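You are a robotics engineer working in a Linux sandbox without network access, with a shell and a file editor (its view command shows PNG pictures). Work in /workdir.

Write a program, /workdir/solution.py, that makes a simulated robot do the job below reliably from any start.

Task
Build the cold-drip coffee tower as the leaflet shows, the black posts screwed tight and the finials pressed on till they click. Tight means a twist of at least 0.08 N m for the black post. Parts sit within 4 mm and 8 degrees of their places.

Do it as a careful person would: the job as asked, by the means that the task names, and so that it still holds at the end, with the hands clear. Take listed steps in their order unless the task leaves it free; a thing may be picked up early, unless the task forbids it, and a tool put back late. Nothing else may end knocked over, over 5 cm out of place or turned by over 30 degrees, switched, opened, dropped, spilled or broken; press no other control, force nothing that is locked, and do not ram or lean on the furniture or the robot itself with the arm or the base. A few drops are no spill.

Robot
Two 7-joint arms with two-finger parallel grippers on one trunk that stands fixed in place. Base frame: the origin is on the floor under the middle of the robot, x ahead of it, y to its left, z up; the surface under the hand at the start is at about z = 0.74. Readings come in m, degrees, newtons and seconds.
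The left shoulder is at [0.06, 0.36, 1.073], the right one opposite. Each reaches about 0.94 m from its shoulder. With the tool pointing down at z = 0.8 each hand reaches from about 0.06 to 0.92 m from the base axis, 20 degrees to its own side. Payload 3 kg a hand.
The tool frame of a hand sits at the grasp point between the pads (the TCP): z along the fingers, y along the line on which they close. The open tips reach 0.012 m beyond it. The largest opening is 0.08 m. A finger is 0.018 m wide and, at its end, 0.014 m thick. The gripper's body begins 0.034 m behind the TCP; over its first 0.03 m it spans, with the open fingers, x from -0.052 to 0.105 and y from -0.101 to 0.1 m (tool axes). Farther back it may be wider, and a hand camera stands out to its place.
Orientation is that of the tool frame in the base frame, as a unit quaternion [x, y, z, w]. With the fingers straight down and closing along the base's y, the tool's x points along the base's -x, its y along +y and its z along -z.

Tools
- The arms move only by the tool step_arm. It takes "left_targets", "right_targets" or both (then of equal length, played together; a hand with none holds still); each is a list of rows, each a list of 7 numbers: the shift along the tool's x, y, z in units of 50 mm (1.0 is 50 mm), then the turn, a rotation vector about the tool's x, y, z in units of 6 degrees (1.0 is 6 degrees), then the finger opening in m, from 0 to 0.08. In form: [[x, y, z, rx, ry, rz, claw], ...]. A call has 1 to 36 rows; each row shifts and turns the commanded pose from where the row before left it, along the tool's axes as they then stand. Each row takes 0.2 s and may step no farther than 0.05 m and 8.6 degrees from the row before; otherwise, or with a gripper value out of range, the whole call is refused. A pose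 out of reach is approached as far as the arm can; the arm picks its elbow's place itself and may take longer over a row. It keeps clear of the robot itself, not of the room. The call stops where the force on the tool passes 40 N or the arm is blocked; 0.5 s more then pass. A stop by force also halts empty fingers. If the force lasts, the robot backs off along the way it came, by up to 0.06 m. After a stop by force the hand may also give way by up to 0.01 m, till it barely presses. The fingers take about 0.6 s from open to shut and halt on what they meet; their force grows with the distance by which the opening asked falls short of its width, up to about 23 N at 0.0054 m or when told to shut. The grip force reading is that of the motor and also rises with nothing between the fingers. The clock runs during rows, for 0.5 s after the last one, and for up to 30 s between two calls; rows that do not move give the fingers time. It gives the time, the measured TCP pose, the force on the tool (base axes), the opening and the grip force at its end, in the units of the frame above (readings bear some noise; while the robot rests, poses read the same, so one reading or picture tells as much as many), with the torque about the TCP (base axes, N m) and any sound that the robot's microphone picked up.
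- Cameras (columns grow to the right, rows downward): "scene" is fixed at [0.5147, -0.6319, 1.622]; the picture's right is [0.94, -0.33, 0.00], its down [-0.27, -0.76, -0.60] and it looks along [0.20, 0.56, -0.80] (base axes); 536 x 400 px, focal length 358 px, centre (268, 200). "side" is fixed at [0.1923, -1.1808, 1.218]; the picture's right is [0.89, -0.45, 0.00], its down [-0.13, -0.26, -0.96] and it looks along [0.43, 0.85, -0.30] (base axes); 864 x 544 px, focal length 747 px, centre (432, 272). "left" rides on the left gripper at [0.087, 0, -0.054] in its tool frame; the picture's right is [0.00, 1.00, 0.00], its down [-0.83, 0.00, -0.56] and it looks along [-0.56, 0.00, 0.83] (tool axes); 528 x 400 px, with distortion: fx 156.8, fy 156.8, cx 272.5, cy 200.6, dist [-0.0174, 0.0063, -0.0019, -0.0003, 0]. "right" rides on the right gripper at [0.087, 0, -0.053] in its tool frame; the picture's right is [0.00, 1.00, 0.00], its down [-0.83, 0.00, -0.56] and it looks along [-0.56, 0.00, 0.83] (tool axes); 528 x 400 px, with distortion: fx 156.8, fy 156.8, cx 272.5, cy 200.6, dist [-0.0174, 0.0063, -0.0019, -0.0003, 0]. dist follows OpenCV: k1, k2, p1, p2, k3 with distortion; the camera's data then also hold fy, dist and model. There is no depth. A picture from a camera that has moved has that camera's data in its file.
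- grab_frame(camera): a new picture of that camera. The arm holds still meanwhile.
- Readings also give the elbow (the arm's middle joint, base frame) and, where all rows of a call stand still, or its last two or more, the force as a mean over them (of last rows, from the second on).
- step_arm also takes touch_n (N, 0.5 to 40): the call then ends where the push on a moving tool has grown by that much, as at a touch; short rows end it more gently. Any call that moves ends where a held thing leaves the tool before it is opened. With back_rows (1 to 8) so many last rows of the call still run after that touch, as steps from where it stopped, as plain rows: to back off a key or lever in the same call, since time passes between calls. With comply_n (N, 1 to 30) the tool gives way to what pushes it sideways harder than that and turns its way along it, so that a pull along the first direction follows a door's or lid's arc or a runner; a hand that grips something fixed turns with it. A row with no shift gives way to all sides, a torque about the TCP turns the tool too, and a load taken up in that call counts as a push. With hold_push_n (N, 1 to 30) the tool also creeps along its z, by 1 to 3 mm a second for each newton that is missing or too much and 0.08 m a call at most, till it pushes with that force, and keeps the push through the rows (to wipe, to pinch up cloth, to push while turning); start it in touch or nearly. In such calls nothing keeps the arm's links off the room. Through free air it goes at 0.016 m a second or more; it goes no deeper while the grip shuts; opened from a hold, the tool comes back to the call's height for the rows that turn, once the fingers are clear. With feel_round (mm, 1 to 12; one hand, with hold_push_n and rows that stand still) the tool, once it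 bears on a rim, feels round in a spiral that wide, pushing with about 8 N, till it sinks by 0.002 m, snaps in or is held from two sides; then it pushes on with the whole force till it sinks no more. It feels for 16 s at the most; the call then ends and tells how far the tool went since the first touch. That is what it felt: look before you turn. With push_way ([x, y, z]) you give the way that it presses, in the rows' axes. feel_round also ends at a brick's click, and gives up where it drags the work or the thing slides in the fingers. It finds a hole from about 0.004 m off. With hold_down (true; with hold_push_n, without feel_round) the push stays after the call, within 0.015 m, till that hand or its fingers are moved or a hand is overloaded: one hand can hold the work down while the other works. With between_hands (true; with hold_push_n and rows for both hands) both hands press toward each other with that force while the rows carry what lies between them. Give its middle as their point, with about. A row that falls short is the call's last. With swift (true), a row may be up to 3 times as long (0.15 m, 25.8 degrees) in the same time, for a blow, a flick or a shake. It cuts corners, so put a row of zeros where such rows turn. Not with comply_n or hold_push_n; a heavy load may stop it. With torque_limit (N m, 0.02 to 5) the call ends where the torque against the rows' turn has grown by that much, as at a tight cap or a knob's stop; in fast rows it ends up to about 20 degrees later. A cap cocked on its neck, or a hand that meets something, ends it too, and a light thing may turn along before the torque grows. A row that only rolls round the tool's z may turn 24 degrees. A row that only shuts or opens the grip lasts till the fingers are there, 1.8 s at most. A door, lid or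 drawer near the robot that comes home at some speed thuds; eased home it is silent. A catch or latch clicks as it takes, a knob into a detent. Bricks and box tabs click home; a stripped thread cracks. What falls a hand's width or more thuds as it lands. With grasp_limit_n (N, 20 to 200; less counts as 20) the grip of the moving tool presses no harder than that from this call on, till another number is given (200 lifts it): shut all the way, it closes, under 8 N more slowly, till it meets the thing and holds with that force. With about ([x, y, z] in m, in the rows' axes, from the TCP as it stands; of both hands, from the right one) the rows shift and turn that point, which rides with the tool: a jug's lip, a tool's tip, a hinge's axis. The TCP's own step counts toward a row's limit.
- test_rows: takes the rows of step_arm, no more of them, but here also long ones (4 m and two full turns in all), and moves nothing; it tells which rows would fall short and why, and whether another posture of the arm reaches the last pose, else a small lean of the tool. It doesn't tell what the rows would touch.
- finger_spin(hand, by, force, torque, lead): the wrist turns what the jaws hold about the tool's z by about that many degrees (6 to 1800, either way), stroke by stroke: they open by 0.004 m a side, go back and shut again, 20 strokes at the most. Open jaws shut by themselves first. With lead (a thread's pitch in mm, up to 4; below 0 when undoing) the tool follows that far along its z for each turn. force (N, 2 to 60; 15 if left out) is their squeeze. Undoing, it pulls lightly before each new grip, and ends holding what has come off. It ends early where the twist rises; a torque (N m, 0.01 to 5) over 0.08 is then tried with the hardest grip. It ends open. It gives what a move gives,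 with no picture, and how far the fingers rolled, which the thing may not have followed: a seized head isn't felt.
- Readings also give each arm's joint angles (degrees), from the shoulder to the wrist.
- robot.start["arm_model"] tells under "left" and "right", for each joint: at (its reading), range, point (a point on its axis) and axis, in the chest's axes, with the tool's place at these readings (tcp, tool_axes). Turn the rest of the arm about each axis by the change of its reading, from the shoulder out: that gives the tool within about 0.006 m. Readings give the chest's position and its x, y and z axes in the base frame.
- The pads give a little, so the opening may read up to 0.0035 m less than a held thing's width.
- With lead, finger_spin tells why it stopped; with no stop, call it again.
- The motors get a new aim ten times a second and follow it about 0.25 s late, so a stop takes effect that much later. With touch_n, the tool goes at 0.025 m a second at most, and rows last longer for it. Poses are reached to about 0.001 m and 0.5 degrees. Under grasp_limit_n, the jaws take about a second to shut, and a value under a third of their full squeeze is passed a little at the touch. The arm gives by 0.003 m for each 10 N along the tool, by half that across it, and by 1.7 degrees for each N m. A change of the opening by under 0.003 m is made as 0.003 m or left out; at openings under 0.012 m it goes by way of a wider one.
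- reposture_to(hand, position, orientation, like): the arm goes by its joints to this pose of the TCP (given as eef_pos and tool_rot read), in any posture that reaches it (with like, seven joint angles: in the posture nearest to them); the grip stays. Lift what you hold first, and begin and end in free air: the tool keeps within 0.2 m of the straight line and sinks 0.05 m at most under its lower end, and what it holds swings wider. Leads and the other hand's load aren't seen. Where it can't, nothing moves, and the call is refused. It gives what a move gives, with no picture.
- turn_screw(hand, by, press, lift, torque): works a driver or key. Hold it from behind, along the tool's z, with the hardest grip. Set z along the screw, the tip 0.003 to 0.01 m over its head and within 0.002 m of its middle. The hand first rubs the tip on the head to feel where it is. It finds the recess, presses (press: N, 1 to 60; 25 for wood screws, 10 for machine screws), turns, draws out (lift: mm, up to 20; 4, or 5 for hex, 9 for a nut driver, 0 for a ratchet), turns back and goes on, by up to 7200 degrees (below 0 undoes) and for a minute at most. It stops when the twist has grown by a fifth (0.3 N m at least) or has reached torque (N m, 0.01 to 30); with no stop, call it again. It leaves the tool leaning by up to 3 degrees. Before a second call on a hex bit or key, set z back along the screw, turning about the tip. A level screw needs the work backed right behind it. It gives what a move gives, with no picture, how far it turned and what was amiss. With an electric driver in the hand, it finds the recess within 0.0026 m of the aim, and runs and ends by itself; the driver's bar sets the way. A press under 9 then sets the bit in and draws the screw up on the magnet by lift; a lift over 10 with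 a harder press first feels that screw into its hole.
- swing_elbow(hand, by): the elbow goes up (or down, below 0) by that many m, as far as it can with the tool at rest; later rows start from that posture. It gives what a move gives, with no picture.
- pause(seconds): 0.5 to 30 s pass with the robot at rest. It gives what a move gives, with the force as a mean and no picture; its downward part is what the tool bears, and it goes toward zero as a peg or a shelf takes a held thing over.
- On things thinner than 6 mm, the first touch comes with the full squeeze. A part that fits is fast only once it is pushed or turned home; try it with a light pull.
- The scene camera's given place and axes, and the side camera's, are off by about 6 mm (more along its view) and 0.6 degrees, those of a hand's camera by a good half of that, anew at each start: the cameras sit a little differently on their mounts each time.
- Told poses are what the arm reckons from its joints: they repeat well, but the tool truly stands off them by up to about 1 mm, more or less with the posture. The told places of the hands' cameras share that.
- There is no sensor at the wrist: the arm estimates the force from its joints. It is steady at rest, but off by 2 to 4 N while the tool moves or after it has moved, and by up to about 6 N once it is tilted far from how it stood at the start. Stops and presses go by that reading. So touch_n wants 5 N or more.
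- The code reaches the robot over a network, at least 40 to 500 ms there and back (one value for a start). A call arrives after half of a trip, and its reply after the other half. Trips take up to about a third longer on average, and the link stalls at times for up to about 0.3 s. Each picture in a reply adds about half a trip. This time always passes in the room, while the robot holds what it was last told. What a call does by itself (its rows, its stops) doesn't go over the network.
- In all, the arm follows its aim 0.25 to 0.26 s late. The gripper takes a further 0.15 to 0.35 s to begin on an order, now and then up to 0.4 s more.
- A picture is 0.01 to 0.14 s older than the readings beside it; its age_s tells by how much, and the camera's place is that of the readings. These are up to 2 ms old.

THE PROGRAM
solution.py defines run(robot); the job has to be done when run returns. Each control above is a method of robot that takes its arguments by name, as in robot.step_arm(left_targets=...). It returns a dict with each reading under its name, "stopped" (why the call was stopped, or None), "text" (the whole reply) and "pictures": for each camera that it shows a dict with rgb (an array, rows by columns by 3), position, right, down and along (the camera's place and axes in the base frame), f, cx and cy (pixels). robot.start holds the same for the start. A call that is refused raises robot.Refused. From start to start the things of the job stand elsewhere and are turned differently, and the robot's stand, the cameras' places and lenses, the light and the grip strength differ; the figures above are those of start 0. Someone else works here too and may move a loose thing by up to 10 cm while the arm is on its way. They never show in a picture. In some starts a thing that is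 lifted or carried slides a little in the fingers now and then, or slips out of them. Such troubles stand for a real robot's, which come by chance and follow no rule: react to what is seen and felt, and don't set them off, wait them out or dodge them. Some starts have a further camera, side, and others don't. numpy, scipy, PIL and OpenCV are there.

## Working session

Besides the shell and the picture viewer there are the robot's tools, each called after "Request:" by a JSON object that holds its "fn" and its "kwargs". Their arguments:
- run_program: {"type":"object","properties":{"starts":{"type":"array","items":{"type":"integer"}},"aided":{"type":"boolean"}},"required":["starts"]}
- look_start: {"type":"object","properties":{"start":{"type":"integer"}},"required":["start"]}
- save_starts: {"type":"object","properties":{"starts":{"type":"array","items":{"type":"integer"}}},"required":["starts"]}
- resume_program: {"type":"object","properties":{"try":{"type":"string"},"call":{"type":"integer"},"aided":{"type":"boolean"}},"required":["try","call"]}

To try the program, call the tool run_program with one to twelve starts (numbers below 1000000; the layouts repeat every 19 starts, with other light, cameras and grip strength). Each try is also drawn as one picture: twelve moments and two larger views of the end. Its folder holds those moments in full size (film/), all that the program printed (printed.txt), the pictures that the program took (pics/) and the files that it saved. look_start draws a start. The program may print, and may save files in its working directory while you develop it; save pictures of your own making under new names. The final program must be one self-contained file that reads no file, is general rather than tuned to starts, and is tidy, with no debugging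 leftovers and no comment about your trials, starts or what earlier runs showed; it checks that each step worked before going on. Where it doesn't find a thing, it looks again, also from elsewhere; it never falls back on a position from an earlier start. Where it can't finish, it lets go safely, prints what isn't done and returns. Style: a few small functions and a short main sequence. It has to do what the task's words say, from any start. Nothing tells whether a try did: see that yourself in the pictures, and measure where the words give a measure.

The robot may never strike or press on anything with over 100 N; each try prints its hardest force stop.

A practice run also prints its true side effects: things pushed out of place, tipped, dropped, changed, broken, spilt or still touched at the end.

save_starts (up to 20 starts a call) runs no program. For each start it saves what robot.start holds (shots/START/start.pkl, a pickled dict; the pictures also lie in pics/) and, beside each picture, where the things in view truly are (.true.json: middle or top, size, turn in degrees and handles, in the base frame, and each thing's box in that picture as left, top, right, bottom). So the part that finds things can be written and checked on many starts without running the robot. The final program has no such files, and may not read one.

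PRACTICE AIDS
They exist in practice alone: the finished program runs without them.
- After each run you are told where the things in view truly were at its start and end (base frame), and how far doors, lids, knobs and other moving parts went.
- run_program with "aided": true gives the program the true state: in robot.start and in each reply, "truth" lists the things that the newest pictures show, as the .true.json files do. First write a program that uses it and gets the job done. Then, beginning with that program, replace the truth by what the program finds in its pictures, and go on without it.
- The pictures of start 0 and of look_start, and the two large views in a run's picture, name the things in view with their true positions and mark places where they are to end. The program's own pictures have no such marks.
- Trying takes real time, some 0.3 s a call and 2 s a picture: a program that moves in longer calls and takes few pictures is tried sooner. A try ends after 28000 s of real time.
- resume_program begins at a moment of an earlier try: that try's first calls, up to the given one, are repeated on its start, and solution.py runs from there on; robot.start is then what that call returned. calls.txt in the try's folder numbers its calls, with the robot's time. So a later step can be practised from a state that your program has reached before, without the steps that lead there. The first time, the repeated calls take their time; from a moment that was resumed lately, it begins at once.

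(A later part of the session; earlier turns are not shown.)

Request:
{"fn": "run_program", "kwargs": {"starts": [59,62,63,73,60,65,69,70,71,72], "aided": true}}

```text
start 59: the program ran to its end; ended at 438 s after 282 calls; force stops 0; side effects: none; picture: runs/011_start59/film.png
truly, at the start (base frame, m): tower base middle [0.681, -0.029, 0.756], turned 7.0 degrees; three-armed shelf middle [0.622, 0.247, 0.745], turned 5.0 degrees; three-armed shelf middle [0.854, 0.198, 0.745], turned -155.0 degrees; brass post middle [0.597, 0.356, 0.805], turned -69.0 degrees; brass post middle [0.653, 0.377, 0.805], turned -69.0 degrees; brass post middle [0.71, 0.398, 0.805], turned -69.0 degrees; small carafe middle [0.877, -0.122, 0.784], turned -141.0 degrees; grounds cup middle [0.887, -0.399, 0.77], turned 128.0 degrees; ceramic filter middle [0.581, 0.129, 0.765], turned -19.0 degrees; sprinkler plate middle [0.718, -0.197, 0.747], turned 131.0 degrees; water flask middle [0.598, -0.393, 0.788], turned -179.0 degrees; flask lid middle [0.889, -0.287, 0.748], turned -73.0 degrees; drip needle middle [0.757, -0.297, 0.813], turned -122.0 degrees; black post middle [0.579, 0.405, 0.816], turned -69.0 degrees; brass finial middle [0.656, -0.282, 0.75], turned -140.0 degrees; black post middle [0.635, 0.426, 0.816], turned -69.0 degrees
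truly, at the end (base frame, m): tower base middle [0.681, -0.029, 0.756], turned 7.0 degrees; three-armed shelf middle [0.621, 0.248, 0.745], turned 2.0 degrees; three-armed shelf middle [0.853, 0.198, 0.745], turned -161.0 degrees; brass post middle [0.598, 0.356, 0.805], turned -69.0 degrees; brass post middle [0.654, 0.377, 0.805], turned -69.0 degrees; brass post middle [0.71, 0.398, 0.805], turned -69.0 degrees; small carafe middle [0.877, -0.122, 0.784], turned -141.0 degrees; grounds cup middle [0.887, -0.399, 0.77], turned 128.0 degrees; ceramic filter middle [0.64, 0.07, 0.753], turned 86.0 degrees; sprinkler plate middle [0.717, -0.194, 0.747], turned 135.0 degrees; water flask middle [0.572, -0.469, 0.788], turned -179.0 degrees; flask lid middle [0.889, -0.287, 0.748], turned -73.0 degrees; drip needle middle [0.755, -0.295, 0.813], turned -123.0 degrees; black post middle [0.579, 0.405, 0.816], turned -73.0 degrees; brass finial middle [0.656, -0.282, 0.75], turned -135.0 degrees; black post middle [0.636, 0.426, 0.816], turned -65.0 degrees

start 62: the program ran to its end; ended at 449 s after 271 calls; force stops 0; side effects: none; picture: runs/011_start62/film.png
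truly, at the start (base frame, m): tower base middle [0.681, -0.071, 0.756], turned -91.0 degrees; three-armed shelf middle [0.467, 0.164, 0.745], turned 75.0 degrees; three-armed shelf middle [0.751, 0.109, 0.745], turned -95.0 degrees; brass post middle [0.635, 0.232, 0.805], turned -63.0 degrees; brass post middle [0.688, 0.259, 0.805], turned -63.0 degrees; brass post middle [0.742, 0.286, 0.805], turned -63.0 degrees; small carafe middle [0.787, -0.247, 0.784], turned 6.0 degrees; grounds cup middle [0.484, -0.5, 0.77], turned -88.0 degrees; ceramic filter middle [0.502, -0.013, 0.765], turned -50.0 degrees; sprinkler plate middle [0.542, -0.201, 0.747], turned 86.0 degrees; water flask middle [0.713, -0.614, 0.788], turned -175.0 degrees; flask lid middle [0.894, -0.42, 0.748], turned -16.0 degrees; drip needle middle [0.675, -0.355, 0.813], turned -106.0 degrees; black post middle [0.611, 0.278, 0.816], turned -63.0 degrees; brass finial middle [0.441, -0.206, 0.75], turned -102.0 degrees; black post middle [0.665, 0.305, 0.816], turned -63.0 degrees
truly, at the end (base frame, m): tower base middle [0.681, -0.071, 0.756], turned -91.0 degrees; three-armed shelf middle [0.465, 0.162, 0.745], turned 79.0 degrees; three-armed shelf middle [0.752, 0.108, 0.745], turned -94.0 degrees; brass post middle [0.635, 0.231, 0.805], turned -63.0 degrees; brass post middle [0.688, 0.259, 0.805], turned -63.0 degrees; brass post middle [0.742, 0.286, 0.805], turned -63.0 degrees; small carafe middle [0.788, -0.248, 0.784], turned 3.0 degrees; grounds cup middle [0.481, -0.5, 0.77], turned -88.0 degrees; ceramic filter middle [0.503, -0.013, 0.765], turned -50.0 degrees; sprinkler plate middle [0.541, -0.201, 0.747], turned 92.0 degrees; water flask middle [0.792, -0.588, 0.788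], turned -179.0 degrees; flask lid middle [0.894, -0.42, 0.748], turned -16.0 degrees; drip needle middle [0.674, -0.354, 0.813], turned -106.0 degrees; black post middle [0.611, 0.278, 0.816], turned -64.0 degrees; brass finial middle [0.441, -0.206, 0.75], turned -98.0 degrees; black post middle [0.665, 0.304, 0.816], turned -64.0 degrees

start 63: the program ran to its end; ended at 444 s after 299 calls; force stops 0; side effects: none; picture: runs/011_start63/film.png
truly, at the start (base frame, m): tower base middle [0.786, -0.08, 0.756], turned -92.0 degrees; three-armed shelf middle [0.638, 0.122, 0.745], turned 89.0 degrees; three-armed shelf middle [0.824, 0.108, 0.745], turned -101.0 degrees; brass post middle [0.633, 0.234, 0.805], turned -76.0 degrees; brass post middle [0.692, 0.248, 0.805], turned -76.0 degrees; brass post middle [0.75, 0.263, 0.805], turned -76.0 degrees; small carafe middle [0.889, -0.294, 0.784], turned -150.0 degrees; grounds cup middle [0.568, -0.416, 0.77], turned -67.0 degrees; ceramic filter middle [0.644, -0.22, 0.765], turned 0.0 degrees; sprinkler plate middle [0.582, -0.085, 0.747], turned 49.0 degrees; water flask middle [0.808, -0.421, 0.788], turned 5.0 degrees; flask lid middle [0.694, -0.576, 0.748], turned 57.0 degrees; drip needle middle [0.652, -0.34, 0.813], turned -80.0 degrees; black post middle [0.621, 0.284, 0.816], turned -76.0 degrees; brass finial middle [0.696, -0.213, 0.75], turned 138.0 degrees; black post middle [0.679, 0.299, 0.816], turned -76.0 degrees
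truly, at the end (base frame, m): tower base middle [0.786, -0.08, 0.756], turned -92.0 degrees; three-armed shelf middle [0.623, 0.078, 0.745], turned 90.0 degrees; three-armed shelf middle [0.825, 0.108, 0.745], turned -99.0 degrees; brass post middle [0.633, 0.235, 0.805], turned -76.0 degrees; brass post middle [0.692, 0.249, 0.805], turned -76.0 degrees; brass post middle [0.75, 0.263, 0.805], turned -77.0 degrees; small carafe middle [0.89, -0.294, 0.784], turned -150.0 degrees; grounds cup middle [0.568, -0.416, 0.77], turned -66.0 degrees; ceramic filter middle [0.643, -0.219, 0.765], turned 2.0 degrees; sprinkler plate middle [0.58, -0.086, 0.747], turned 44.0 degrees; water flask middle [0.809, -0.42, 0.788], turned 7.0 degrees; flask lid middle [0.694, -0.575, 0.748], turned 56.0 degrees; drip needle middle [0.652, -0.34, 0.813], turned -79.0 degrees; black post middle [0.621, 0.286, 0.816], turned -76.0 degrees; brass finial middle [0.845, -0.314, 0.75], turned -61.0 degrees; black post middle [0.68, 0.299, 0.816], turned -76.0 degrees

start 73: the program ran to its end; ended at 443 s after 292 calls; force stops 1, the hardest at 40 N; side effects: none; picture: runs/011_start73/film.png
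truly, at the start (base frame, m): tower base middle [0.692, -0.029, 0.756], turned -86.0 degrees; three-armed shelf middle [0.539, 0.267, 0.745], turned -85.0 degrees; three-armed shelf middle [0.732, 0.147, 0.745], turned 171.0 degrees; brass post middle [0.695, 0.317, 0.805], turned -107.0 degrees; brass post middle [0.753, 0.3, 0.805], turned -107.0 degrees; brass post middle [0.81, 0.282, 0.805], turned -107.0 degrees; small carafe middle [0.647, -0.18, 0.784], turned -92.0 degrees; grounds cup middle [0.712, -0.374, 0.77], turned -5.0 degrees; ceramic filter middle [0.853, -0.15, 0.765], turned -136.0 degrees; sprinkler plate middle [0.51, -0.444, 0.747], turned 66.0 degrees; water flask middle [0.53, -0.143, 0.788], turned -120.0 degrees; flask lid middle [0.717, -0.488, 0.748], turned 74.0 degrees; drip needle middle [0.68, -0.28, 0.813], turned -84.0 degrees; black post middle [0.711, 0.367, 0.816], turned -107.0 degrees; brass finial middle [0.535, 0.026, 0.75], turned -46.0 degrees; black post middle [0.768, 0.349, 0.816], turned -107.0 degrees
truly, at the end (base frame, m): tower base middle [0.692, -0.029, 0.756], turned -86.0 degrees; three-armed shelf middle [0.538, 0.264, 0.745], turned -87.0 degrees; three-armed shelf middle [0.734, 0.145, 0.745], turned 174.0 degrees; brass post middle [0.695, 0.317, 0.805], turned -107.0 degrees; brass post middle [0.752, 0.299, 0.805], turned -107.0 degrees; brass post middle [0.809, 0.282, 0.805], turned -107.0 degrees; small carafe middle [0.648, -0.179, 0.784], turned -91.0 degrees; grounds cup middle [0.712, -0.374, 0.77], turned -5.0 degrees; ceramic filter middle [0.853, -0.15, 0.765], turned -136.0 degrees; sprinkler plate middle [0.511, -0.443, 0.747], turned 65.0 degrees; water flask middle [0.531, -0.142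, 0.788], turned -119.0 degrees; flask lid middle [0.717, -0.487, 0.748], turned 84.0 degrees; drip needle middle [0.681, -0.281, 0.813], turned -92.0 degrees; black post middle [0.71, 0.367, 0.816], turned -99.0 degrees; brass finial middle [0.537, 0.027, 0.75], turned -45.0 degrees; black post middle [0.767, 0.349, 0.816], turned -107.0 degrees

start 60: the program ran to its end; ended at 443 s after 275 calls; force stops 0; side effects: none; picture: runs/011_start60/film.png
truly, at the start (base frame, m): tower base middle [0.717, 0.055, 0.756], turned 170.0 degrees; three-armed shelf middle [0.523, 0.068, 0.745], turned 96.0 degrees; three-armed shelf middle [0.589, 0.255, 0.745], turned -107.0 degrees; brass post middle [0.665, 0.387, 0.805], turned -64.0 degrees; brass post middle [0.718, 0.413, 0.805], turned -64.0 degrees; brass post middle [0.772, 0.439, 0.805], turned -64.0 degrees; small carafe middle [0.823, -0.28, 0.784], turned -131.0 degrees; grounds cup middle [0.511, -0.344, 0.77], turned 122.0 degrees; ceramic filter middle [0.517, -0.176, 0.765], turned -87.0 degrees; sprinkler plate middle [0.738, -0.123, 0.747], turned -168.0 degrees; water flask middle [0.769, -0.426, 0.788], turned 147.0 degrees; flask lid middle [0.633, -0.352, 0.748], turned 120.0 degrees; drip needle middle [0.66, -0.233, 0.813], turned -86.0 degrees; black post middle [0.642, 0.433, 0.816], turned -64.0 degrees; brass finial middle [0.547, -0.272, 0.75], turned -154.0 degrees; black post middle [0.696, 0.46, 0.816], turned -64.0 degrees
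truly, at the end (base frame, m): tower base middle [0.717, 0.055, 0.756], turned 170.0 degrees; three-armed shelf middle [0.522, 0.068, 0.745], turned 94.0 degrees; three-armed shelf middle [0.59, 0.255, 0.745], turned -107.0 degrees; brass post middle [0.664, 0.387, 0.805], turned -64.0 degrees; brass post middle [0.718, 0.413, 0.805], turned -64.0 degrees; brass post middle [0.772, 0.439, 0.805], turned -64.0 degrees; small carafe middle [0.824, -0.28, 0.784], turned -132.0 degrees; grounds cup middle [0.513, -0.343, 0.77], turned 122.0 degrees; ceramic filter middle [0.518, -0.176, 0.765], turned -86.0 degrees; sprinkler plate middle [0.739, -0.122, 0.747], turned -172.0 degrees; water flask middle [0.771, -0.425, 0.788], turned 152.0 degrees; flask lid middle [0.634, -0.352, 0.748], turned 115.0 degrees; drip needle middle [0.659, -0.233, 0.813], turned -87.0 degrees; black post middle [0.642, 0.433, 0.816], turned -63.0 degrees; brass finial middle [0.547, -0.272, 0.75], turned -154.0 degrees; black post middle [0.695, 0.459, 0.816], turned -64.0 degrees

start 65: the program ran to its end; ended at 431 s after 241 calls; force stops 0; side effects: none; picture: runs/011_start65/film.png
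truly, at the start (base frame, m): tower base middle [0.68, -0.048, 0.756], turned -86.0 degrees; three-armed shelf middle [0.57, 0.176, 0.745], turned -84.0 degrees; three-armed shelf middle [0.757, 0.165, 0.745], turned -100.0 degrees; brass post middle [0.705, 0.332, 0.805], turned -107.0 degrees; brass post middle [0.763, 0.315, 0.805], turned -107.0 degrees; brass post middle [0.82, 0.297, 0.805], turned -107.0 degrees; small carafe middle [0.747, -0.206, 0.784], turned 8.0 degrees; grounds cup middle [0.799, -0.462, 0.77], turned 30.0 degrees; ceramic filter middle [0.675, -0.433, 0.765], turned -119.0 degrees; sprinkler plate middle [0.775, -0.339, 0.747], turned -52.0 degrees; water flask middle [0.587, -0.532, 0.788], turned -72.0 degrees; flask lid middle [0.563, -0.33, 0.748], turned -96.0 degrees; drip needle middle [0.663, -0.207, 0.813], turned -95.0 degrees; black post middle [0.72, 0.382, 0.816], turned -107.0 degrees; brass finial middle [0.542, -0.026, 0.75], turned -138.0 degrees; black post middle [0.777, 0.364, 0.816], turned -107.0 degrees
truly, at the end (base frame, m): tower base middle [0.68, -0.048, 0.756], turned -86.0 degrees; three-armed shelf middle [0.571, 0.175, 0.745], turned -84.0 degrees; three-armed shelf middle [0.758, 0.164, 0.745], turned -101.0 degrees; brass post middle [0.705, 0.332, 0.805], turned -107.0 degrees; brass post middle [0.763, 0.315, 0.805], turned -107.0 degrees; brass post middle [0.82, 0.297, 0.805], turned -107.0 degrees; small carafe middle [0.747, -0.204, 0.784], turned 8.0 degrees; grounds cup middle [0.8, -0.462, 0.77], turned 30.0 degrees; ceramic filter middle [0.676, -0.432, 0.765], turned -119.0 degrees; sprinkler plate middle [0.776, -0.338, 0.747], turned -53.0 degrees; water flask middle [0.584, -0.531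, 0.788], turned -71.0 degrees; flask lid middle [0.563, -0.33, 0.748], turned -97.0 degrees; drip needle middle [0.662, -0.208, 0.813], turned -95.0 degrees; black post middle [0.72, 0.382, 0.816], turned -107.0 degrees; brass finial middle [0.541, -0.025, 0.75], turned -137.0 degrees; black post middle [0.778, 0.365, 0.816], turned -107.0 degrees

start 69: the program ran to its end; ended at 445 s after 259 calls; force stops 0; side effects: none; picture: runs/011_start69/film.png
truly, at the start (base frame, m): tower base middle [0.667, 0.052, 0.756], turned -85.0 degrees; three-armed shelf middle [0.458, 0.243, 0.745], turned 70.0 degrees; three-armed shelf middle [0.686, 0.246, 0.745], turned -72.0 degrees; brass post middle [0.49, 0.398, 0.805], turned -73.0 degrees; brass post middle [0.547, 0.416, 0.805], turned -73.0 degrees; brass post middle [0.605, 0.433, 0.805], turned -73.0 degrees; small carafe middle [0.733, -0.116, 0.784], turned -41.0 degrees; grounds cup middle [0.704, -0.242, 0.77], turned -178.0 degrees; ceramic filter middle [0.61, -0.29, 0.765], turned 142.0 degrees; sprinkler plate middle [0.434, -0.15, 0.747], turned 80.0 degrees; water flask middle [0.579, -0.379, 0.788], turned -6.0 degrees; flask lid middle [0.519, -0.136, 0.748], turned 2.0 degrees; drip needle middle [0.602, -0.142, 0.813], turned -87.0 degrees; black post middle [0.475, 0.448, 0.816], turned -73.0 degrees; brass finial middle [0.492, -0.282, 0.75], turned -112.0 degrees; black post middle [0.532, 0.466, 0.816], turned -73.0 degrees
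truly, at the end (base frame, m): tower base middle [0.667, 0.052, 0.756], turned -85.0 degrees; three-armed shelf middle [0.459, 0.242, 0.745], turned 69.0 degrees; three-armed shelf middle [0.688, 0.246, 0.745], turned -73.0 degrees; brass post middle [0.49, 0.398, 0.805], turned -73.0 degrees; brass post middle [0.547, 0.415, 0.805], turned -73.0 degrees; brass post middle [0.605, 0.433, 0.805], turned -73.0 degrees; small carafe middle [0.733, -0.116, 0.784], turned -41.0 degrees; grounds cup middle [0.704, -0.242, 0.77], turned -178.0 degrees; ceramic filter middle [0.609, -0.289, 0.765], turned 143.0 degrees; sprinkler plate middle [0.433, -0.15, 0.747], turned 78.0 degrees; water flask middle [0.581, -0.38, 0.788], turned -6.0 degrees; flask lid middle [0.522, -0.081, 0.748], turned 6.0 degrees; drip needle middle [0.601, -0.142, 0.813], turned -87.0 degrees; black post middle [0.474, 0.447, 0.816], turned -73.0 degrees; brass finial middle [0.493, -0.282, 0.75], turned -112.0 degrees; black post middle [0.532, 0.464, 0.816], turned -73.0 degrees

start 70: the program ran to its end; ended at 441 s after 236 calls; force stops 0; side effects: none; picture: runs/011_start70/film.png
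truly, at the start (base frame, m): tower base middle [0.68, 0.002, 0.756], turned -100.0 degrees; three-armed shelf middle [0.442, 0.109, 0.745], turned 74.0 degrees; three-armed shelf middle [0.739, 0.222, 0.745], turned 131.0 degrees; brass post middle [0.516, 0.407, 0.805], turned -108.0 degrees; brass post middle [0.573, 0.388, 0.805], turned -108.0 degrees; brass post middle [0.63, 0.369, 0.805], turned -108.0 degrees; small carafe middle [0.67, -0.17, 0.784], turned -101.0 degrees; grounds cup middle [0.5, -0.412, 0.77], turned -77.0 degrees; ceramic filter middle [0.509, -0.073, 0.765], turned -45.0 degrees; sprinkler plate middle [0.81, -0.315, 0.747], turned -179.0 degrees; water flask middle [0.518, -0.299, 0.788], turned 163.0 degrees; flask lid middle [0.715, -0.36, 0.748], turned 86.0 degrees; drip needle middle [0.519, -0.184, 0.813], turned -71.0 degrees; black post middle [0.533, 0.456, 0.816], turned -108.0 degrees; brass finial middle [0.604, 0.169, 0.75], turned 20.0 degrees; black post middle [0.59, 0.437, 0.816], turned -108.0 degrees
truly, at the end (base frame, m): tower base middle [0.68, 0.002, 0.756], turned -100.0 degrees; three-armed shelf middle [0.443, 0.109, 0.745], turned 75.0 degrees; three-armed shelf middle [0.739, 0.221, 0.745], turned 133.0 degrees; brass post middle [0.516, 0.406, 0.805], turned -108.0 degrees; brass post middle [0.573, 0.387, 0.805], turned -108.0 degrees; brass post middle [0.63, 0.369, 0.805], turned -108.0 degrees; small carafe middle [0.671, -0.168, 0.784], turned -101.0 degrees; grounds cup middle [0.5, -0.412, 0.77], turned -77.0 degrees; ceramic filter middle [0.51, -0.072, 0.765], turned -45.0 degrees; sprinkler plate middle [0.81, -0.315, 0.747], turned -179.0 degrees; water flask middle [0.601, -0.37,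 0.776], turned -129.0 degrees; flask lid middle [0.715, -0.361, 0.748], turned 86.0 degrees; drip needle middle [0.518, -0.183, 0.813], turned -70.0 degrees; black post middle [0.532, 0.455, 0.816], turned -108.0 degrees; brass finial middle [0.557, 0.123, 0.75], turned 20.0 degrees; black post middle [0.59, 0.437, 0.816], turned -108.0 degrees

start 71: the program ran to its end; ended at 450 s after 302 calls; force stops 0; side effects: none; picture: runs/011_start71/film.png
truly, at the start (base frame, m): tower base middle [0.656, -0.09, 0.756], turned 102.0 degrees; three-armed shelf middle [0.431, 0.003, 0.745], turned -161.0 degrees; three-armed shelf middle [0.639, 0.116, 0.745], turned -14.0 degrees; brass post middle [0.621, 0.304, 0.805], turned -102.0 degrees; brass post middle [0.679, 0.292, 0.805], turned -102.0 degrees; brass post middle [0.738, 0.279, 0.805], turned -102.0 degrees; small carafe middle [0.433, -0.329, 0.784], turned -7.0 degrees; grounds cup middle [0.716, -0.278, 0.77], turned -76.0 degrees; ceramic filter middle [0.664, -0.484, 0.765], turned 178.0 degrees; sprinkler plate middle [0.435, -0.177, 0.747], turned 75.0 degrees; water flask middle [0.771, -0.484, 0.788], turned 65.0 degrees; flask lid middle [0.548, -0.459, 0.748], turned 163.0 degrees; drip needle middle [0.597, -0.366, 0.813], turned -87.0 degrees; black post middle [0.632, 0.355, 0.816], turned -102.0 degrees; brass finial middle [0.538, -0.289, 0.75], turned 52.0 degrees; black post middle [0.691, 0.343, 0.816], turned -102.0 degrees
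truly, at the end (base frame, m): tower base middle [0.656, -0.09, 0.756], turned 102.0 degrees; three-armed shelf middle [0.432, 0.002, 0.745], turned -162.0 degrees; three-armed shelf middle [0.639, 0.115, 0.745], turned -15.0 degrees; brass post middle [0.621, 0.305, 0.805], turned -102.0 degrees; brass post middle [0.68, 0.292, 0.805], turned -102.0 degrees; brass post middle [0.738, 0.279, 0.805], turned -102.0 degrees; small carafe middle [0.433, -0.327, 0.784], turned -7.0 degrees; grounds cup middle [0.732, -0.223, 0.77], turned -78.0 degrees; ceramic filter middle [0.662, -0.483, 0.765], turned 179.0 degrees; sprinkler plate middle [0.436, -0.177, 0.747], turned 75.0 degrees; water flask middle [0.773, -0.487, 0.788], turned 64.0 degrees; flask lid middle [0.546, -0.46, 0.748], turned 164.0 degrees; drip needle middle [0.596, -0.365, 0.813], turned -87.0 degrees; black post middle [0.632, 0.356, 0.816], turned -103.0 degrees; brass finial middle [0.535, -0.289, 0.75], turned 52.0 degrees; black post middle [0.69, 0.343, 0.816], turned -103.0 degrees

start 72: the program ran to its end; ended at 438 s after 246 calls; force stops 0; side effects: none; picture: runs/011_start72/film.png
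truly, at the start (base frame, m): tower base middle [0.602, -0.107, 0.756], turned 3.0 degrees; three-armed shelf middle [0.525, 0.095, 0.745], turned 35.0 degrees; three-armed shelf middle [0.722, 0.098, 0.745], turned 136.0 degrees; brass post middle [0.626, 0.277, 0.805], turned -78.0 degrees; brass post middle [0.684, 0.289, 0.805], turned -78.0 degrees; brass post middle [0.743, 0.301, 0.805], turned -78.0 degrees; small carafe middle [0.712, -0.374, 0.784], turned -116.0 degrees; grounds cup middle [0.525, -0.436, 0.77], turned 123.0 degrees; ceramic filter middle [0.436, -0.381, 0.765], turned 142.0 degrees; sprinkler plate middle [0.784, -0.17, 0.747], turned 21.0 degrees; water flask middle [0.65, -0.554, 0.788], turned 114.0 degrees; flask lid middle [0.453, -0.152, 0.748], turned -19.0 degrees; drip needle middle [0.561, -0.307, 0.813], turned -52.0 degrees; black post middle [0.615, 0.328, 0.816], turned -78.0 degrees; brass finial middle [0.474, -0.215, 0.75], turned 98.0 degrees; black post middle [0.674, 0.34, 0.816], turned -78.0 degrees
truly, at the end (base frame, m): tower base middle [0.602, -0.107, 0.756], turned 3.0 degrees; three-armed shelf middle [0.524, 0.094, 0.745], turned 35.0 degrees; three-armed shelf middle [0.723, 0.098, 0.745], turned 136.0 degrees; brass post middle [0.625, 0.277, 0.805], turned -78.0 degrees; brass post middle [0.684, 0.289, 0.805], turned -78.0 degrees; brass post middle [0.743, 0.301, 0.805], turned -78.0 degrees; small carafe middle [0.714, -0.374, 0.784], turned -116.0 degrees; grounds cup middle [0.525, -0.436, 0.77], turned 124.0 degrees; ceramic filter middle [0.436, -0.381, 0.765], turned 142.0 degrees; sprinkler plate middle [0.786, -0.168, 0.747], turned 21.0 degrees; water flask middle [0.649, -0.555, 0.788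], turned 114.0 degrees; flask lid middle [0.453, -0.151, 0.748], turned -18.0 degrees; drip needle middle [0.561, -0.307, 0.813], turned -52.0 degrees; black post middle [0.615, 0.328, 0.816], turned -78.0 degrees; brass finial middle [0.476, -0.216, 0.75], turned 97.0 degrees; black post middle [0.673, 0.34, 0.816], turned -78.0 degrees
```

```bash
cd /workdir && ls && cat build.sh && wc -l src/*.py
```

```text
build.sh
dv.py
f1.txt
f2.txt
fake.py
fx.pkl
lib0.py
mont.py
mos.py
pics
plot.py
rect.py
runs
shots
sm.py
sol.py
solution.py
src
start0
t1.py
t10.py
t2.py
t3.py
t4.py
t5.py
t6.py
t7.py
t8.py
t9.py
truth.py
cd /workdir; cat src/[a-z]_*.py > sol.py; cat sol.py src/zdev.py > solution.py; python -m pyflakes sol.py 2>/dev/null | grep -v "'note'"; python -c "import solution"
   91 src/a_head.py
  173 src/b_shapes.py
  139 src/c_vision.py
  123 src/d_search.py
  133 src/e_hand.py
  142 src/f_plan.py
  443 src/g_job.py
   37 src/xexp1.py
   68 src/zdev.py
 1349 total
```

```bash
cd /workdir && grep -h 'EVENT\|not there\|Error\|stopped' runs/011_start*/log.txt | cut -c1-330 | head -80; for f in runs/011_start*/log.txt; do echo $f $(grep -c fine $f); done
```

```text
   #7 11s step_arm stopped in row 5 (right hand): the held thing left the tool; the commanded pose is now the measured one {'stopped in row 5 (right hand)': 'the held thing left the tool; the commanded pose is now the measured one'}
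EVENT lift 1 11s filter w11.9 lift z30 op11.9 [0.6 0.1 0.1] t0|up z179 op0.0 [  59.8  -59.4 -197.4] t108 final [  59.8  -59.4 -196.4] (108, [0.64, 0.07, 0.753], [0.722, 0.785]) from [581. 129. 740.] pic 1
   #88 134s step_arm  {'stopped in row 11 (left hand)': "the force on the tool changed by as much as was asked; the commanded pose now lies on the row's line, as far along as the tool got"}
   #138 210s step_arm stopped in row 3 (right hand): the held thing left the tool; the commanded pose is now the measured one {'stopped in row 3 (right hand)': 'the held thing left the tool; the commanded pose is now the measured one'}
EVENT lift 11 210s sprinkler w56.1 lift z30 op40.9 [  1.    3.1 -29.3] t0 final [  1.    3.1 -29.3] (0, [0.718, -0.194, 0.747], [0.74, 0.755]) from [ 718. -197.  740.] pic 21
   #154 234s step_arm  {'stopped in row 11 (right hand)': "the force on the tool changed by as much as was asked; the commanded pose now lies on the row's line, as far along as the tool got"}
   #167 254s step_arm  {'stopped in row 11 (right hand)': "the force on the tool changed by as much as was asked; the commanded pose now lies on the row's line, as far along as the tool got"}
   #202 309s step_arm stopped in row 3 (left hand): the held thing left the tool; the commanded pose is now the measured one {'stopped in row 3 (left hand)': 'the held thing left the tool; the commanded pose is now the measured one'}
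EVENT lift 16 309s shelf w15.8 lift z30 op0.0 [ -1.5   2.  -30. ] t0 final [ -1.5   2.  -30. ] (0, [0.622, 0.247, 0.745], [0.74, 0.75]) from [623.6 230.  740. ] pic 31
EVENT lift 18 351s finial w18.5 lift z29 op18.2 [ 0.2  0.3 -1.9] t1|up z200 op18.2 [-0.1  0.7 -2.4] t1|side z201 op18.2 [ 0.5 -0.4 -2.2] t1|down z45 op18.2 [ 0.8  0.  -2. ] t1 final [ 0.8  0.  -2. ] (1, [0.657, -0.281, 0.794], [0.783, 0.804]) from [ 656. -282.  740.] pic 35
   #230 355s step_arm  {'stopped in row 10 (right hand)': "the force on the tool changed by as much as was asked; the commanded pose now lies on the row's line, as far along as the tool got"}
not there flask ([0.572, -0.469, 0.788], 0)
   #253 393s step_arm stopped in row 4 (left hand): the held thing left the tool; the commanded pose is now the measured one {'stopped in row 4 (left hand)': 'the held thing left the tool; the commanded pose is now the measured one'}
EVENT lift 20 393s shelf w15.8 lift z30 op0.0 [  0.1   0.8 -29.9] t0 final [  0.1   0.8 -29.9] (0, [0.621, 0.248, 0.745], [0.74, 0.75]) from [622.6 231.  740. ] pic 40
   #267 417s step_arm  {'stopped in row 11 (left hand)': "the force on the tool changed by as much as was asked; the commanded pose now lies on the row's line, as far along as the tool got"}
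   #46 75s step_arm stopped in row 3 (right hand): the held thing left the tool; the commanded pose is now the measured one {'stopped in row 3 (right hand)': 'the held thing left the tool; the commanded pose is now the measured one'}
EVENT lift 4 75s sprinkler w56.3 lift z31 op46.2 [  0.8  -0.5 -30.5] t0 final [  0.8  -0.5 -30.5] (0, [0.738, -0.123, 0.747], [0.74, 0.755]) from [ 738. -123.  740.] pic 7
   #90 143s step_arm  {'stopped in row 11 (right hand)': "the force on the tool changed by as much as was asked; the commanded pose now lies on the row's line, as far along as the tool got"}
   #105 168s step_arm  {'stopped in row 11 (left hand)': "the force on the tool changed by as much as was asked; the commanded pose now lies on the row's line, as far along as the tool got"}
EVENT lift 10 198s black post w15.0 lift z30 op7.5 [ -1.    1.2 -25.4] t0 final [ -1.    1.2 -24.4] (0, [0.695, 0.46, 0.821], [0.757, 0.885]) from [696. 460. 752.] pic 19
   #128 201s step_arm  {'stopped in row 6 (left hand)': "the force on the tool changed by as much as was asked; the commanded pose now lies on the row's line, as far along as the tool got"}
   #209 337s step_arm  {'stopped in row 11 (right hand)': "the force on the tool changed by as much as was asked; the commanded pose now lies on the row's line, as far along as the tool got"}
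EVENT lift 19 392s black post w15.0 lift z30 op7.5 [ -1.3  -0.1 -30.5] t0 final [ -0.3  -0.1 -30.5] (0, [0.642, 0.434, 0.816], [0.752, 0.88]) from [642. 434. 752.] pic 37
   #246 396s step_arm  {'stopped in row 5 (left hand)': "the force on the tool changed by as much as was asked; the commanded pose now lies on the row's line, as far along as the tool got"}
EVENT lift 20 414s shelf w15.5 lift z31 op15.5 [ 0.3  1.1 -0.6] t0|up z201 op15.5 [-0.2  1.1 -0.7] t0|side z199 op15.5 [ 0.2  0.8 -0.4] t0|down z45 op15.2 [ 0.8  1.2 -2. ] t0 final [ 0.8  1.2 -2. ] (0, [0.524, 0.071, 0.789], [0.783, 0.794]) from [539.  70. 740.] pic 39
   #12 21s step_arm  {'stopped in row 11 (right hand)': "the force on the tool changed by as much as was asked; the commanded pose now lies on the row's line, as far along as the tool got"}
   #32 53s step_arm stopped in row 4 (right hand): the held thing left the tool; the commanded pose is now the measured one {'stopped in row 4 (right hand)': 'the held thing left the tool; the commanded pose is now the measured one'}
EVENT lift 3 53s sprinkler w56.8 lift z30 op43.2 [  1.    0.2 -30.2] t0 final [  1.    0.2 -30.2] (0, [0.542, -0.201, 0.747], [0.74, 0.755]) from [ 542. -201.  740.] pic 5
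EVENT lift 10 209s black post w15.2 lift z30 op15.2 [-0.5  0.9  0. ] t0|up z200 op15.2 [-0.7  0.2  0.3] t0|side z200 op15.2 [-0.3  0.7  0.2] t0|down z45 op15.2 [-0.4  0.9 -2.5] t0 final [-0.4  0.9 -2.5] (0, [0.664, 0.307, 0.858], [0.794, 0.922]) from [665. 305. 752.] pic 19
   #159 263s step_arm  {'stopped in row 11 (right hand)': "the force on the tool changed by as much as was asked; the commanded pose now lies on the row's line, as far along as the tool got"}
   #185 305s step_arm  {'stopped in row 11 (right hand)': "the force on the tool changed by as much as was asked; the commanded pose now lies on the row's line, as far along as the tool got"}
not there flask ([0.792, -0.588, 0.788], 0)
   #200 332s step_arm  {'stopped in row 11 (right hand)': "the force on the tool changed by as much as was asked; the commanded pose now lies on the row's line, as far along as the tool got"}
   #243 402s step_arm  {'stopped in row 10 (left hand)': "the force on the tool changed by as much as was asked; the commanded pose now lies on the row's line, as far along as the tool got"}
   #256 424s step_arm  {'stopped in row 11 (left hand)': "the force on the tool changed by as much as was asked; the commanded pose now lies on the row's line, as far along as the tool got"}
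   #39 60s step_arm  {'stopped in row 11 (right hand)': "the force on the tool changed by as much as was asked; the commanded pose now lies on the row's line, as far along as the tool got"}
   #65 100s step_arm  {'stopped in row 11 (right hand)': "the force on the tool changed by as much as was asked; the commanded pose now lies on the row's line, as far along as the tool got"}
   #78 118s step_arm  {'stopped in row 11 (right hand)': "the force on the tool changed by as much as was asked; the commanded pose now lies on the row's line, as far along as the tool got"}
   #161 244s step_arm  {'stopped in row 11 (right hand)': "the force on the tool changed by as much as was asked; the commanded pose now lies on the row's line, as far along as the tool got"}
   #183 278s step_arm stopped in row 4 (right hand): the held thing left the tool; the commanded pose is now the measured one {'stopped in row 4 (right hand)': 'the held thing left the tool; the commanded pose is now the measured one'}
EVENT lift 14 278s finial w19.0 lift z30 op19.0 [-0.9 -0.7 -0.3] t1|up z161 op0.0 [ 149.7  -98.9 -164. ] t83 final [ 149.7 -100.9 -164. ] (90, [0.845, -0.314, 0.75], [0.736, 0.764]) from [ 696. -213.  740.] pic 27
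   #192 288s step_arm stopped in row 4 (right hand): the held thing left the tool; the commanded pose is now the measured one {'stopped in row 4 (right hand)': 'the held thing left the tool; the commanded pose is now the measured one'}
EVENT lift 15 288s flask w51.7 lift z29 op51.7 [-1.   0.7  0.1] t0|up z140 op0.0 [  -0.2    0.1 -139.8] t0 final [  -0.2    0.1 -139.8] (0, [0.808, -0.421, 0.788], [0.74, 0.836]) from [ 808. -422.  740.] pic 29
   #206 308s step_arm  {'stopped in row 11 (right hand)': "the force on the tool changed by as much as was asked; the commanded pose now lies on the row's line, as far along as the tool got"}
   #247 370s step_arm  {'stopped in row 11 (left hand)': "the force on the tool changed by as much as was asked; the commanded pose now lies on the row's line, as far along as the tool got"}
   #256 382s step_arm stopped in row 4 (left hand): the held thing left the tool; the commanded pose is now the measured one {'heard': 'thud', 'stopped in row 4 (left hand)': 'the held thing left the tool; the commanded pose is now the measured one'}
EVENT lift 20 382s shelf w15.8 lift z30 op15.8 [-0.8 -0.3 -1.3] t1|up z200 op15.8 [-0.1  0.1 -0.1] t0|side z200 op0.0 [  17.5   52.9 -199.9] t0 final [  17.5   52.9 -199.9] (0, [0.623, 0.078, 0.745], [0.74, 0.751]) from [654.  121.7 740. ] pic 39
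   #297 442s step_arm  {'stopped in row 11 (right hand)': "the force on the tool changed by as much as was asked; the commanded pose now lies on the row's line, as far along as the tool got"}
EVENT lift 6 136s finial w18.6 lift z30 op18.6 [ 0.2 -0.4 -0.5] t0|up z200 op18.6 [ 0.4 -0.4  0.2] t0|side z200 op18.6 [ 0.6  0.1 -0.4] t0|down z46 op18.6 [ 0.1 -0.7  0.1] t0 final [ 0.1 -0.7 -1.9] (0, [0.542, -0.027, 0.795], [0.784, 0.805]) from [542. -26. 740.] pic 11
   #91 163s step_arm  {'stopped in row 11 (right hand)': "the force on the tool changed by as much as was asked; the commanded pose now lies on the row's line, as far along as the tool got"}
   #131 238s step_arm  {'stopped in row 11 (left hand)': "the force on the tool changed by as much as was asked; the commanded pose now lies on the row's line, as far along as the tool got"}
   #212 380s step_arm  {'stopped in row 11 (right hand)': "the force on the tool changed by as much as was asked; the commanded pose now lies on the row's line, as far along as the tool got"}
   #53 92s step_arm  {'stopped in row 11 (right hand)': "the force on the tool changed by as much as was asked; the commanded pose now lies on the row's line, as far along as the tool got"}
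   #66 114s step_arm  {'stopped in row 11 (right hand)': "the force on the tool changed by as much as was asked; the commanded pose now lies on the row's line, as far along as the tool got"}
   #79 135s step_arm  {'stopped in row 11 (right hand)': "the force on the tool changed by as much as was asked; the commanded pose now lies on the row's line, as far along as the tool got"}
   #133 228s step_arm  {'stopped in row 11 (left hand)': "the force on the tool changed by as much as was asked; the commanded pose now lies on the row's line, as far along as the tool got"}
   #146 249s step_arm  {'stopped in row 11 (left hand)': "the force on the tool changed by as much as was asked; the commanded pose now lies on the row's line, as far along as the tool got"}
   #159 270s step_arm  {'stopped in row 11 (left hand)': "the force on the tool changed by as much as was asked; the commanded pose now lies on the row's line, as far along as the tool got"}
   #174 298s step_arm  {'stopped in row 11 (right hand)': "the force on the tool changed by as much as was asked; the commanded pose now lies on the row's line, as far along as the tool got"}
not there lid ([0.522, -0.081, 0.748], 0)
   #202 347s step_arm  {'stopped in row 11 (right hand)': "the force on the tool changed by as much as was asked; the commanded pose now lies on the row's line, as far along as the tool got"}
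   #242 416s step_arm  {'stopped in row 11 (right hand)': "the force on the tool changed by as much as was asked; the commanded pose now lies on the row's line, as far along as the tool got"}
   #38 72s step_arm  {'stopped in row 11 (right hand)': "the force on the tool changed by as much as was asked; the commanded pose now lies on the row's line, as far along as the tool got"}
   #51 95s step_arm  {'stopped in row 11 (right hand)': "the force on the tool changed by as much as was asked; the commanded pose now lies on the row's line, as far along as the tool got"}
   #64 120s step_arm  {'stopped in row 11 (right hand)': "the force on the tool changed by as much as was asked; the commanded pose now lies on the row's line, as far along as the tool got"}
   #78 146s step_arm  {'stopped in row 11 (right hand)': "the force on the tool changed by as much as was asked; the commanded pose now lies on the row's line, as far along as the tool got"}
   #114 214s step_arm stopped in row 3 (left hand): the held thing left the tool; the commanded pose is now the measured one {'stopped in row 3 (left hand)': 'the held thing left the tool; the commanded pose is now the measured one'}
EVENT lift 9 214s shelf w15.6 lift z30 op15.6 [-0.2 -0.5 -0.7] t0|up z130 op0.0 [  -1.2   -1.4 -130.6] t0 final [  -1.2   -1.4 -130.6] (0, [0.739, 0.221, 0.745], [0.74, 0.75]) from [751.1 232.5 740. ] pic 17
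not there finial ([0.557, 0.123, 0.75], 0)
   #220 411s step_arm stopped in row 5 (right hand): the held thing left the tool; the commanded pose is now the measured one {'heard': 'thud', 'stopped in row 5 (right hand)': 'the held thing left the tool; the commanded pose is now the measured one'}
EVENT lift 17 411s flask w51.3 lift z30 op51.3 [ 0.5 -0.4 -0.7] t0|up z187 op0.0 [  84.7  -72.6 -196.7] t90 final [  84.7  -72.6 -196.7] (90, [0.601, -0.37, 0.776], [0.731, 0.821]) from [ 517. -297.  740.] pic 34
   #234 438s step_arm  {'stopped in row 11 (right hand)': "the force on the tool changed by as much as was asked; the commanded pose now lies on the row's line, as far along as the tool got"}
   #12 20s step_arm  {'stopped in row 11 (right hand)': "the force on the tool changed by as much as was asked; the commanded pose now lies on the row's line, as far along as the tool got"}
   #26 40s step_arm  {'stopped in row 11 (right hand)': "the force on the tool changed by as much as was asked; the commanded pose now lies on the row's line, as far along as the tool got"}
   #39 59s step_arm  {'stopped in row 11 (right hand)': "the force on the tool changed by as much as was asked; the commanded pose now lies on the row's line, as far along as the tool got"}
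   #52 79s step_arm  {'stopped in row 11 (right hand)': "the force on the tool changed by as much as was asked; the commanded pose now lies on the row's line, as far along as the tool got"}
   #79 120s step_arm  {'stopped in row 11 (right hand)': "the force on the tool changed by as much as was asked; the commanded pose now lies on the row's line, as far along as the tool got"}
not there cup ([0.732, -0.223, 0.77], 0)
   #163 247s step_arm  {'stopped in row 11 (right hand)': "the force on the tool changed by as much as was asked; the commanded pose now lies on the row's line, as far along as the tool got"}
   #176 267s step_arm  {'stopped in row 11 (right hand)': "the force on the tool changed by as much as was asked; the commanded pose now lies on the row's line, as far along as the tool got"}
runs/011_start59/log.txt 17
runs/011_start60/log.txt 17
runs/011_start62/log.txt 18
runs/011_start63/log.txt 20
runs/011_start65/log.txt 17
runs/011_start69/log.txt 19
runs/011_start70/log.txt 16
runs/011_start71/log.txt 22
runs/011_start72/log.txt 18
runs/011_start73/log.txt 20
```

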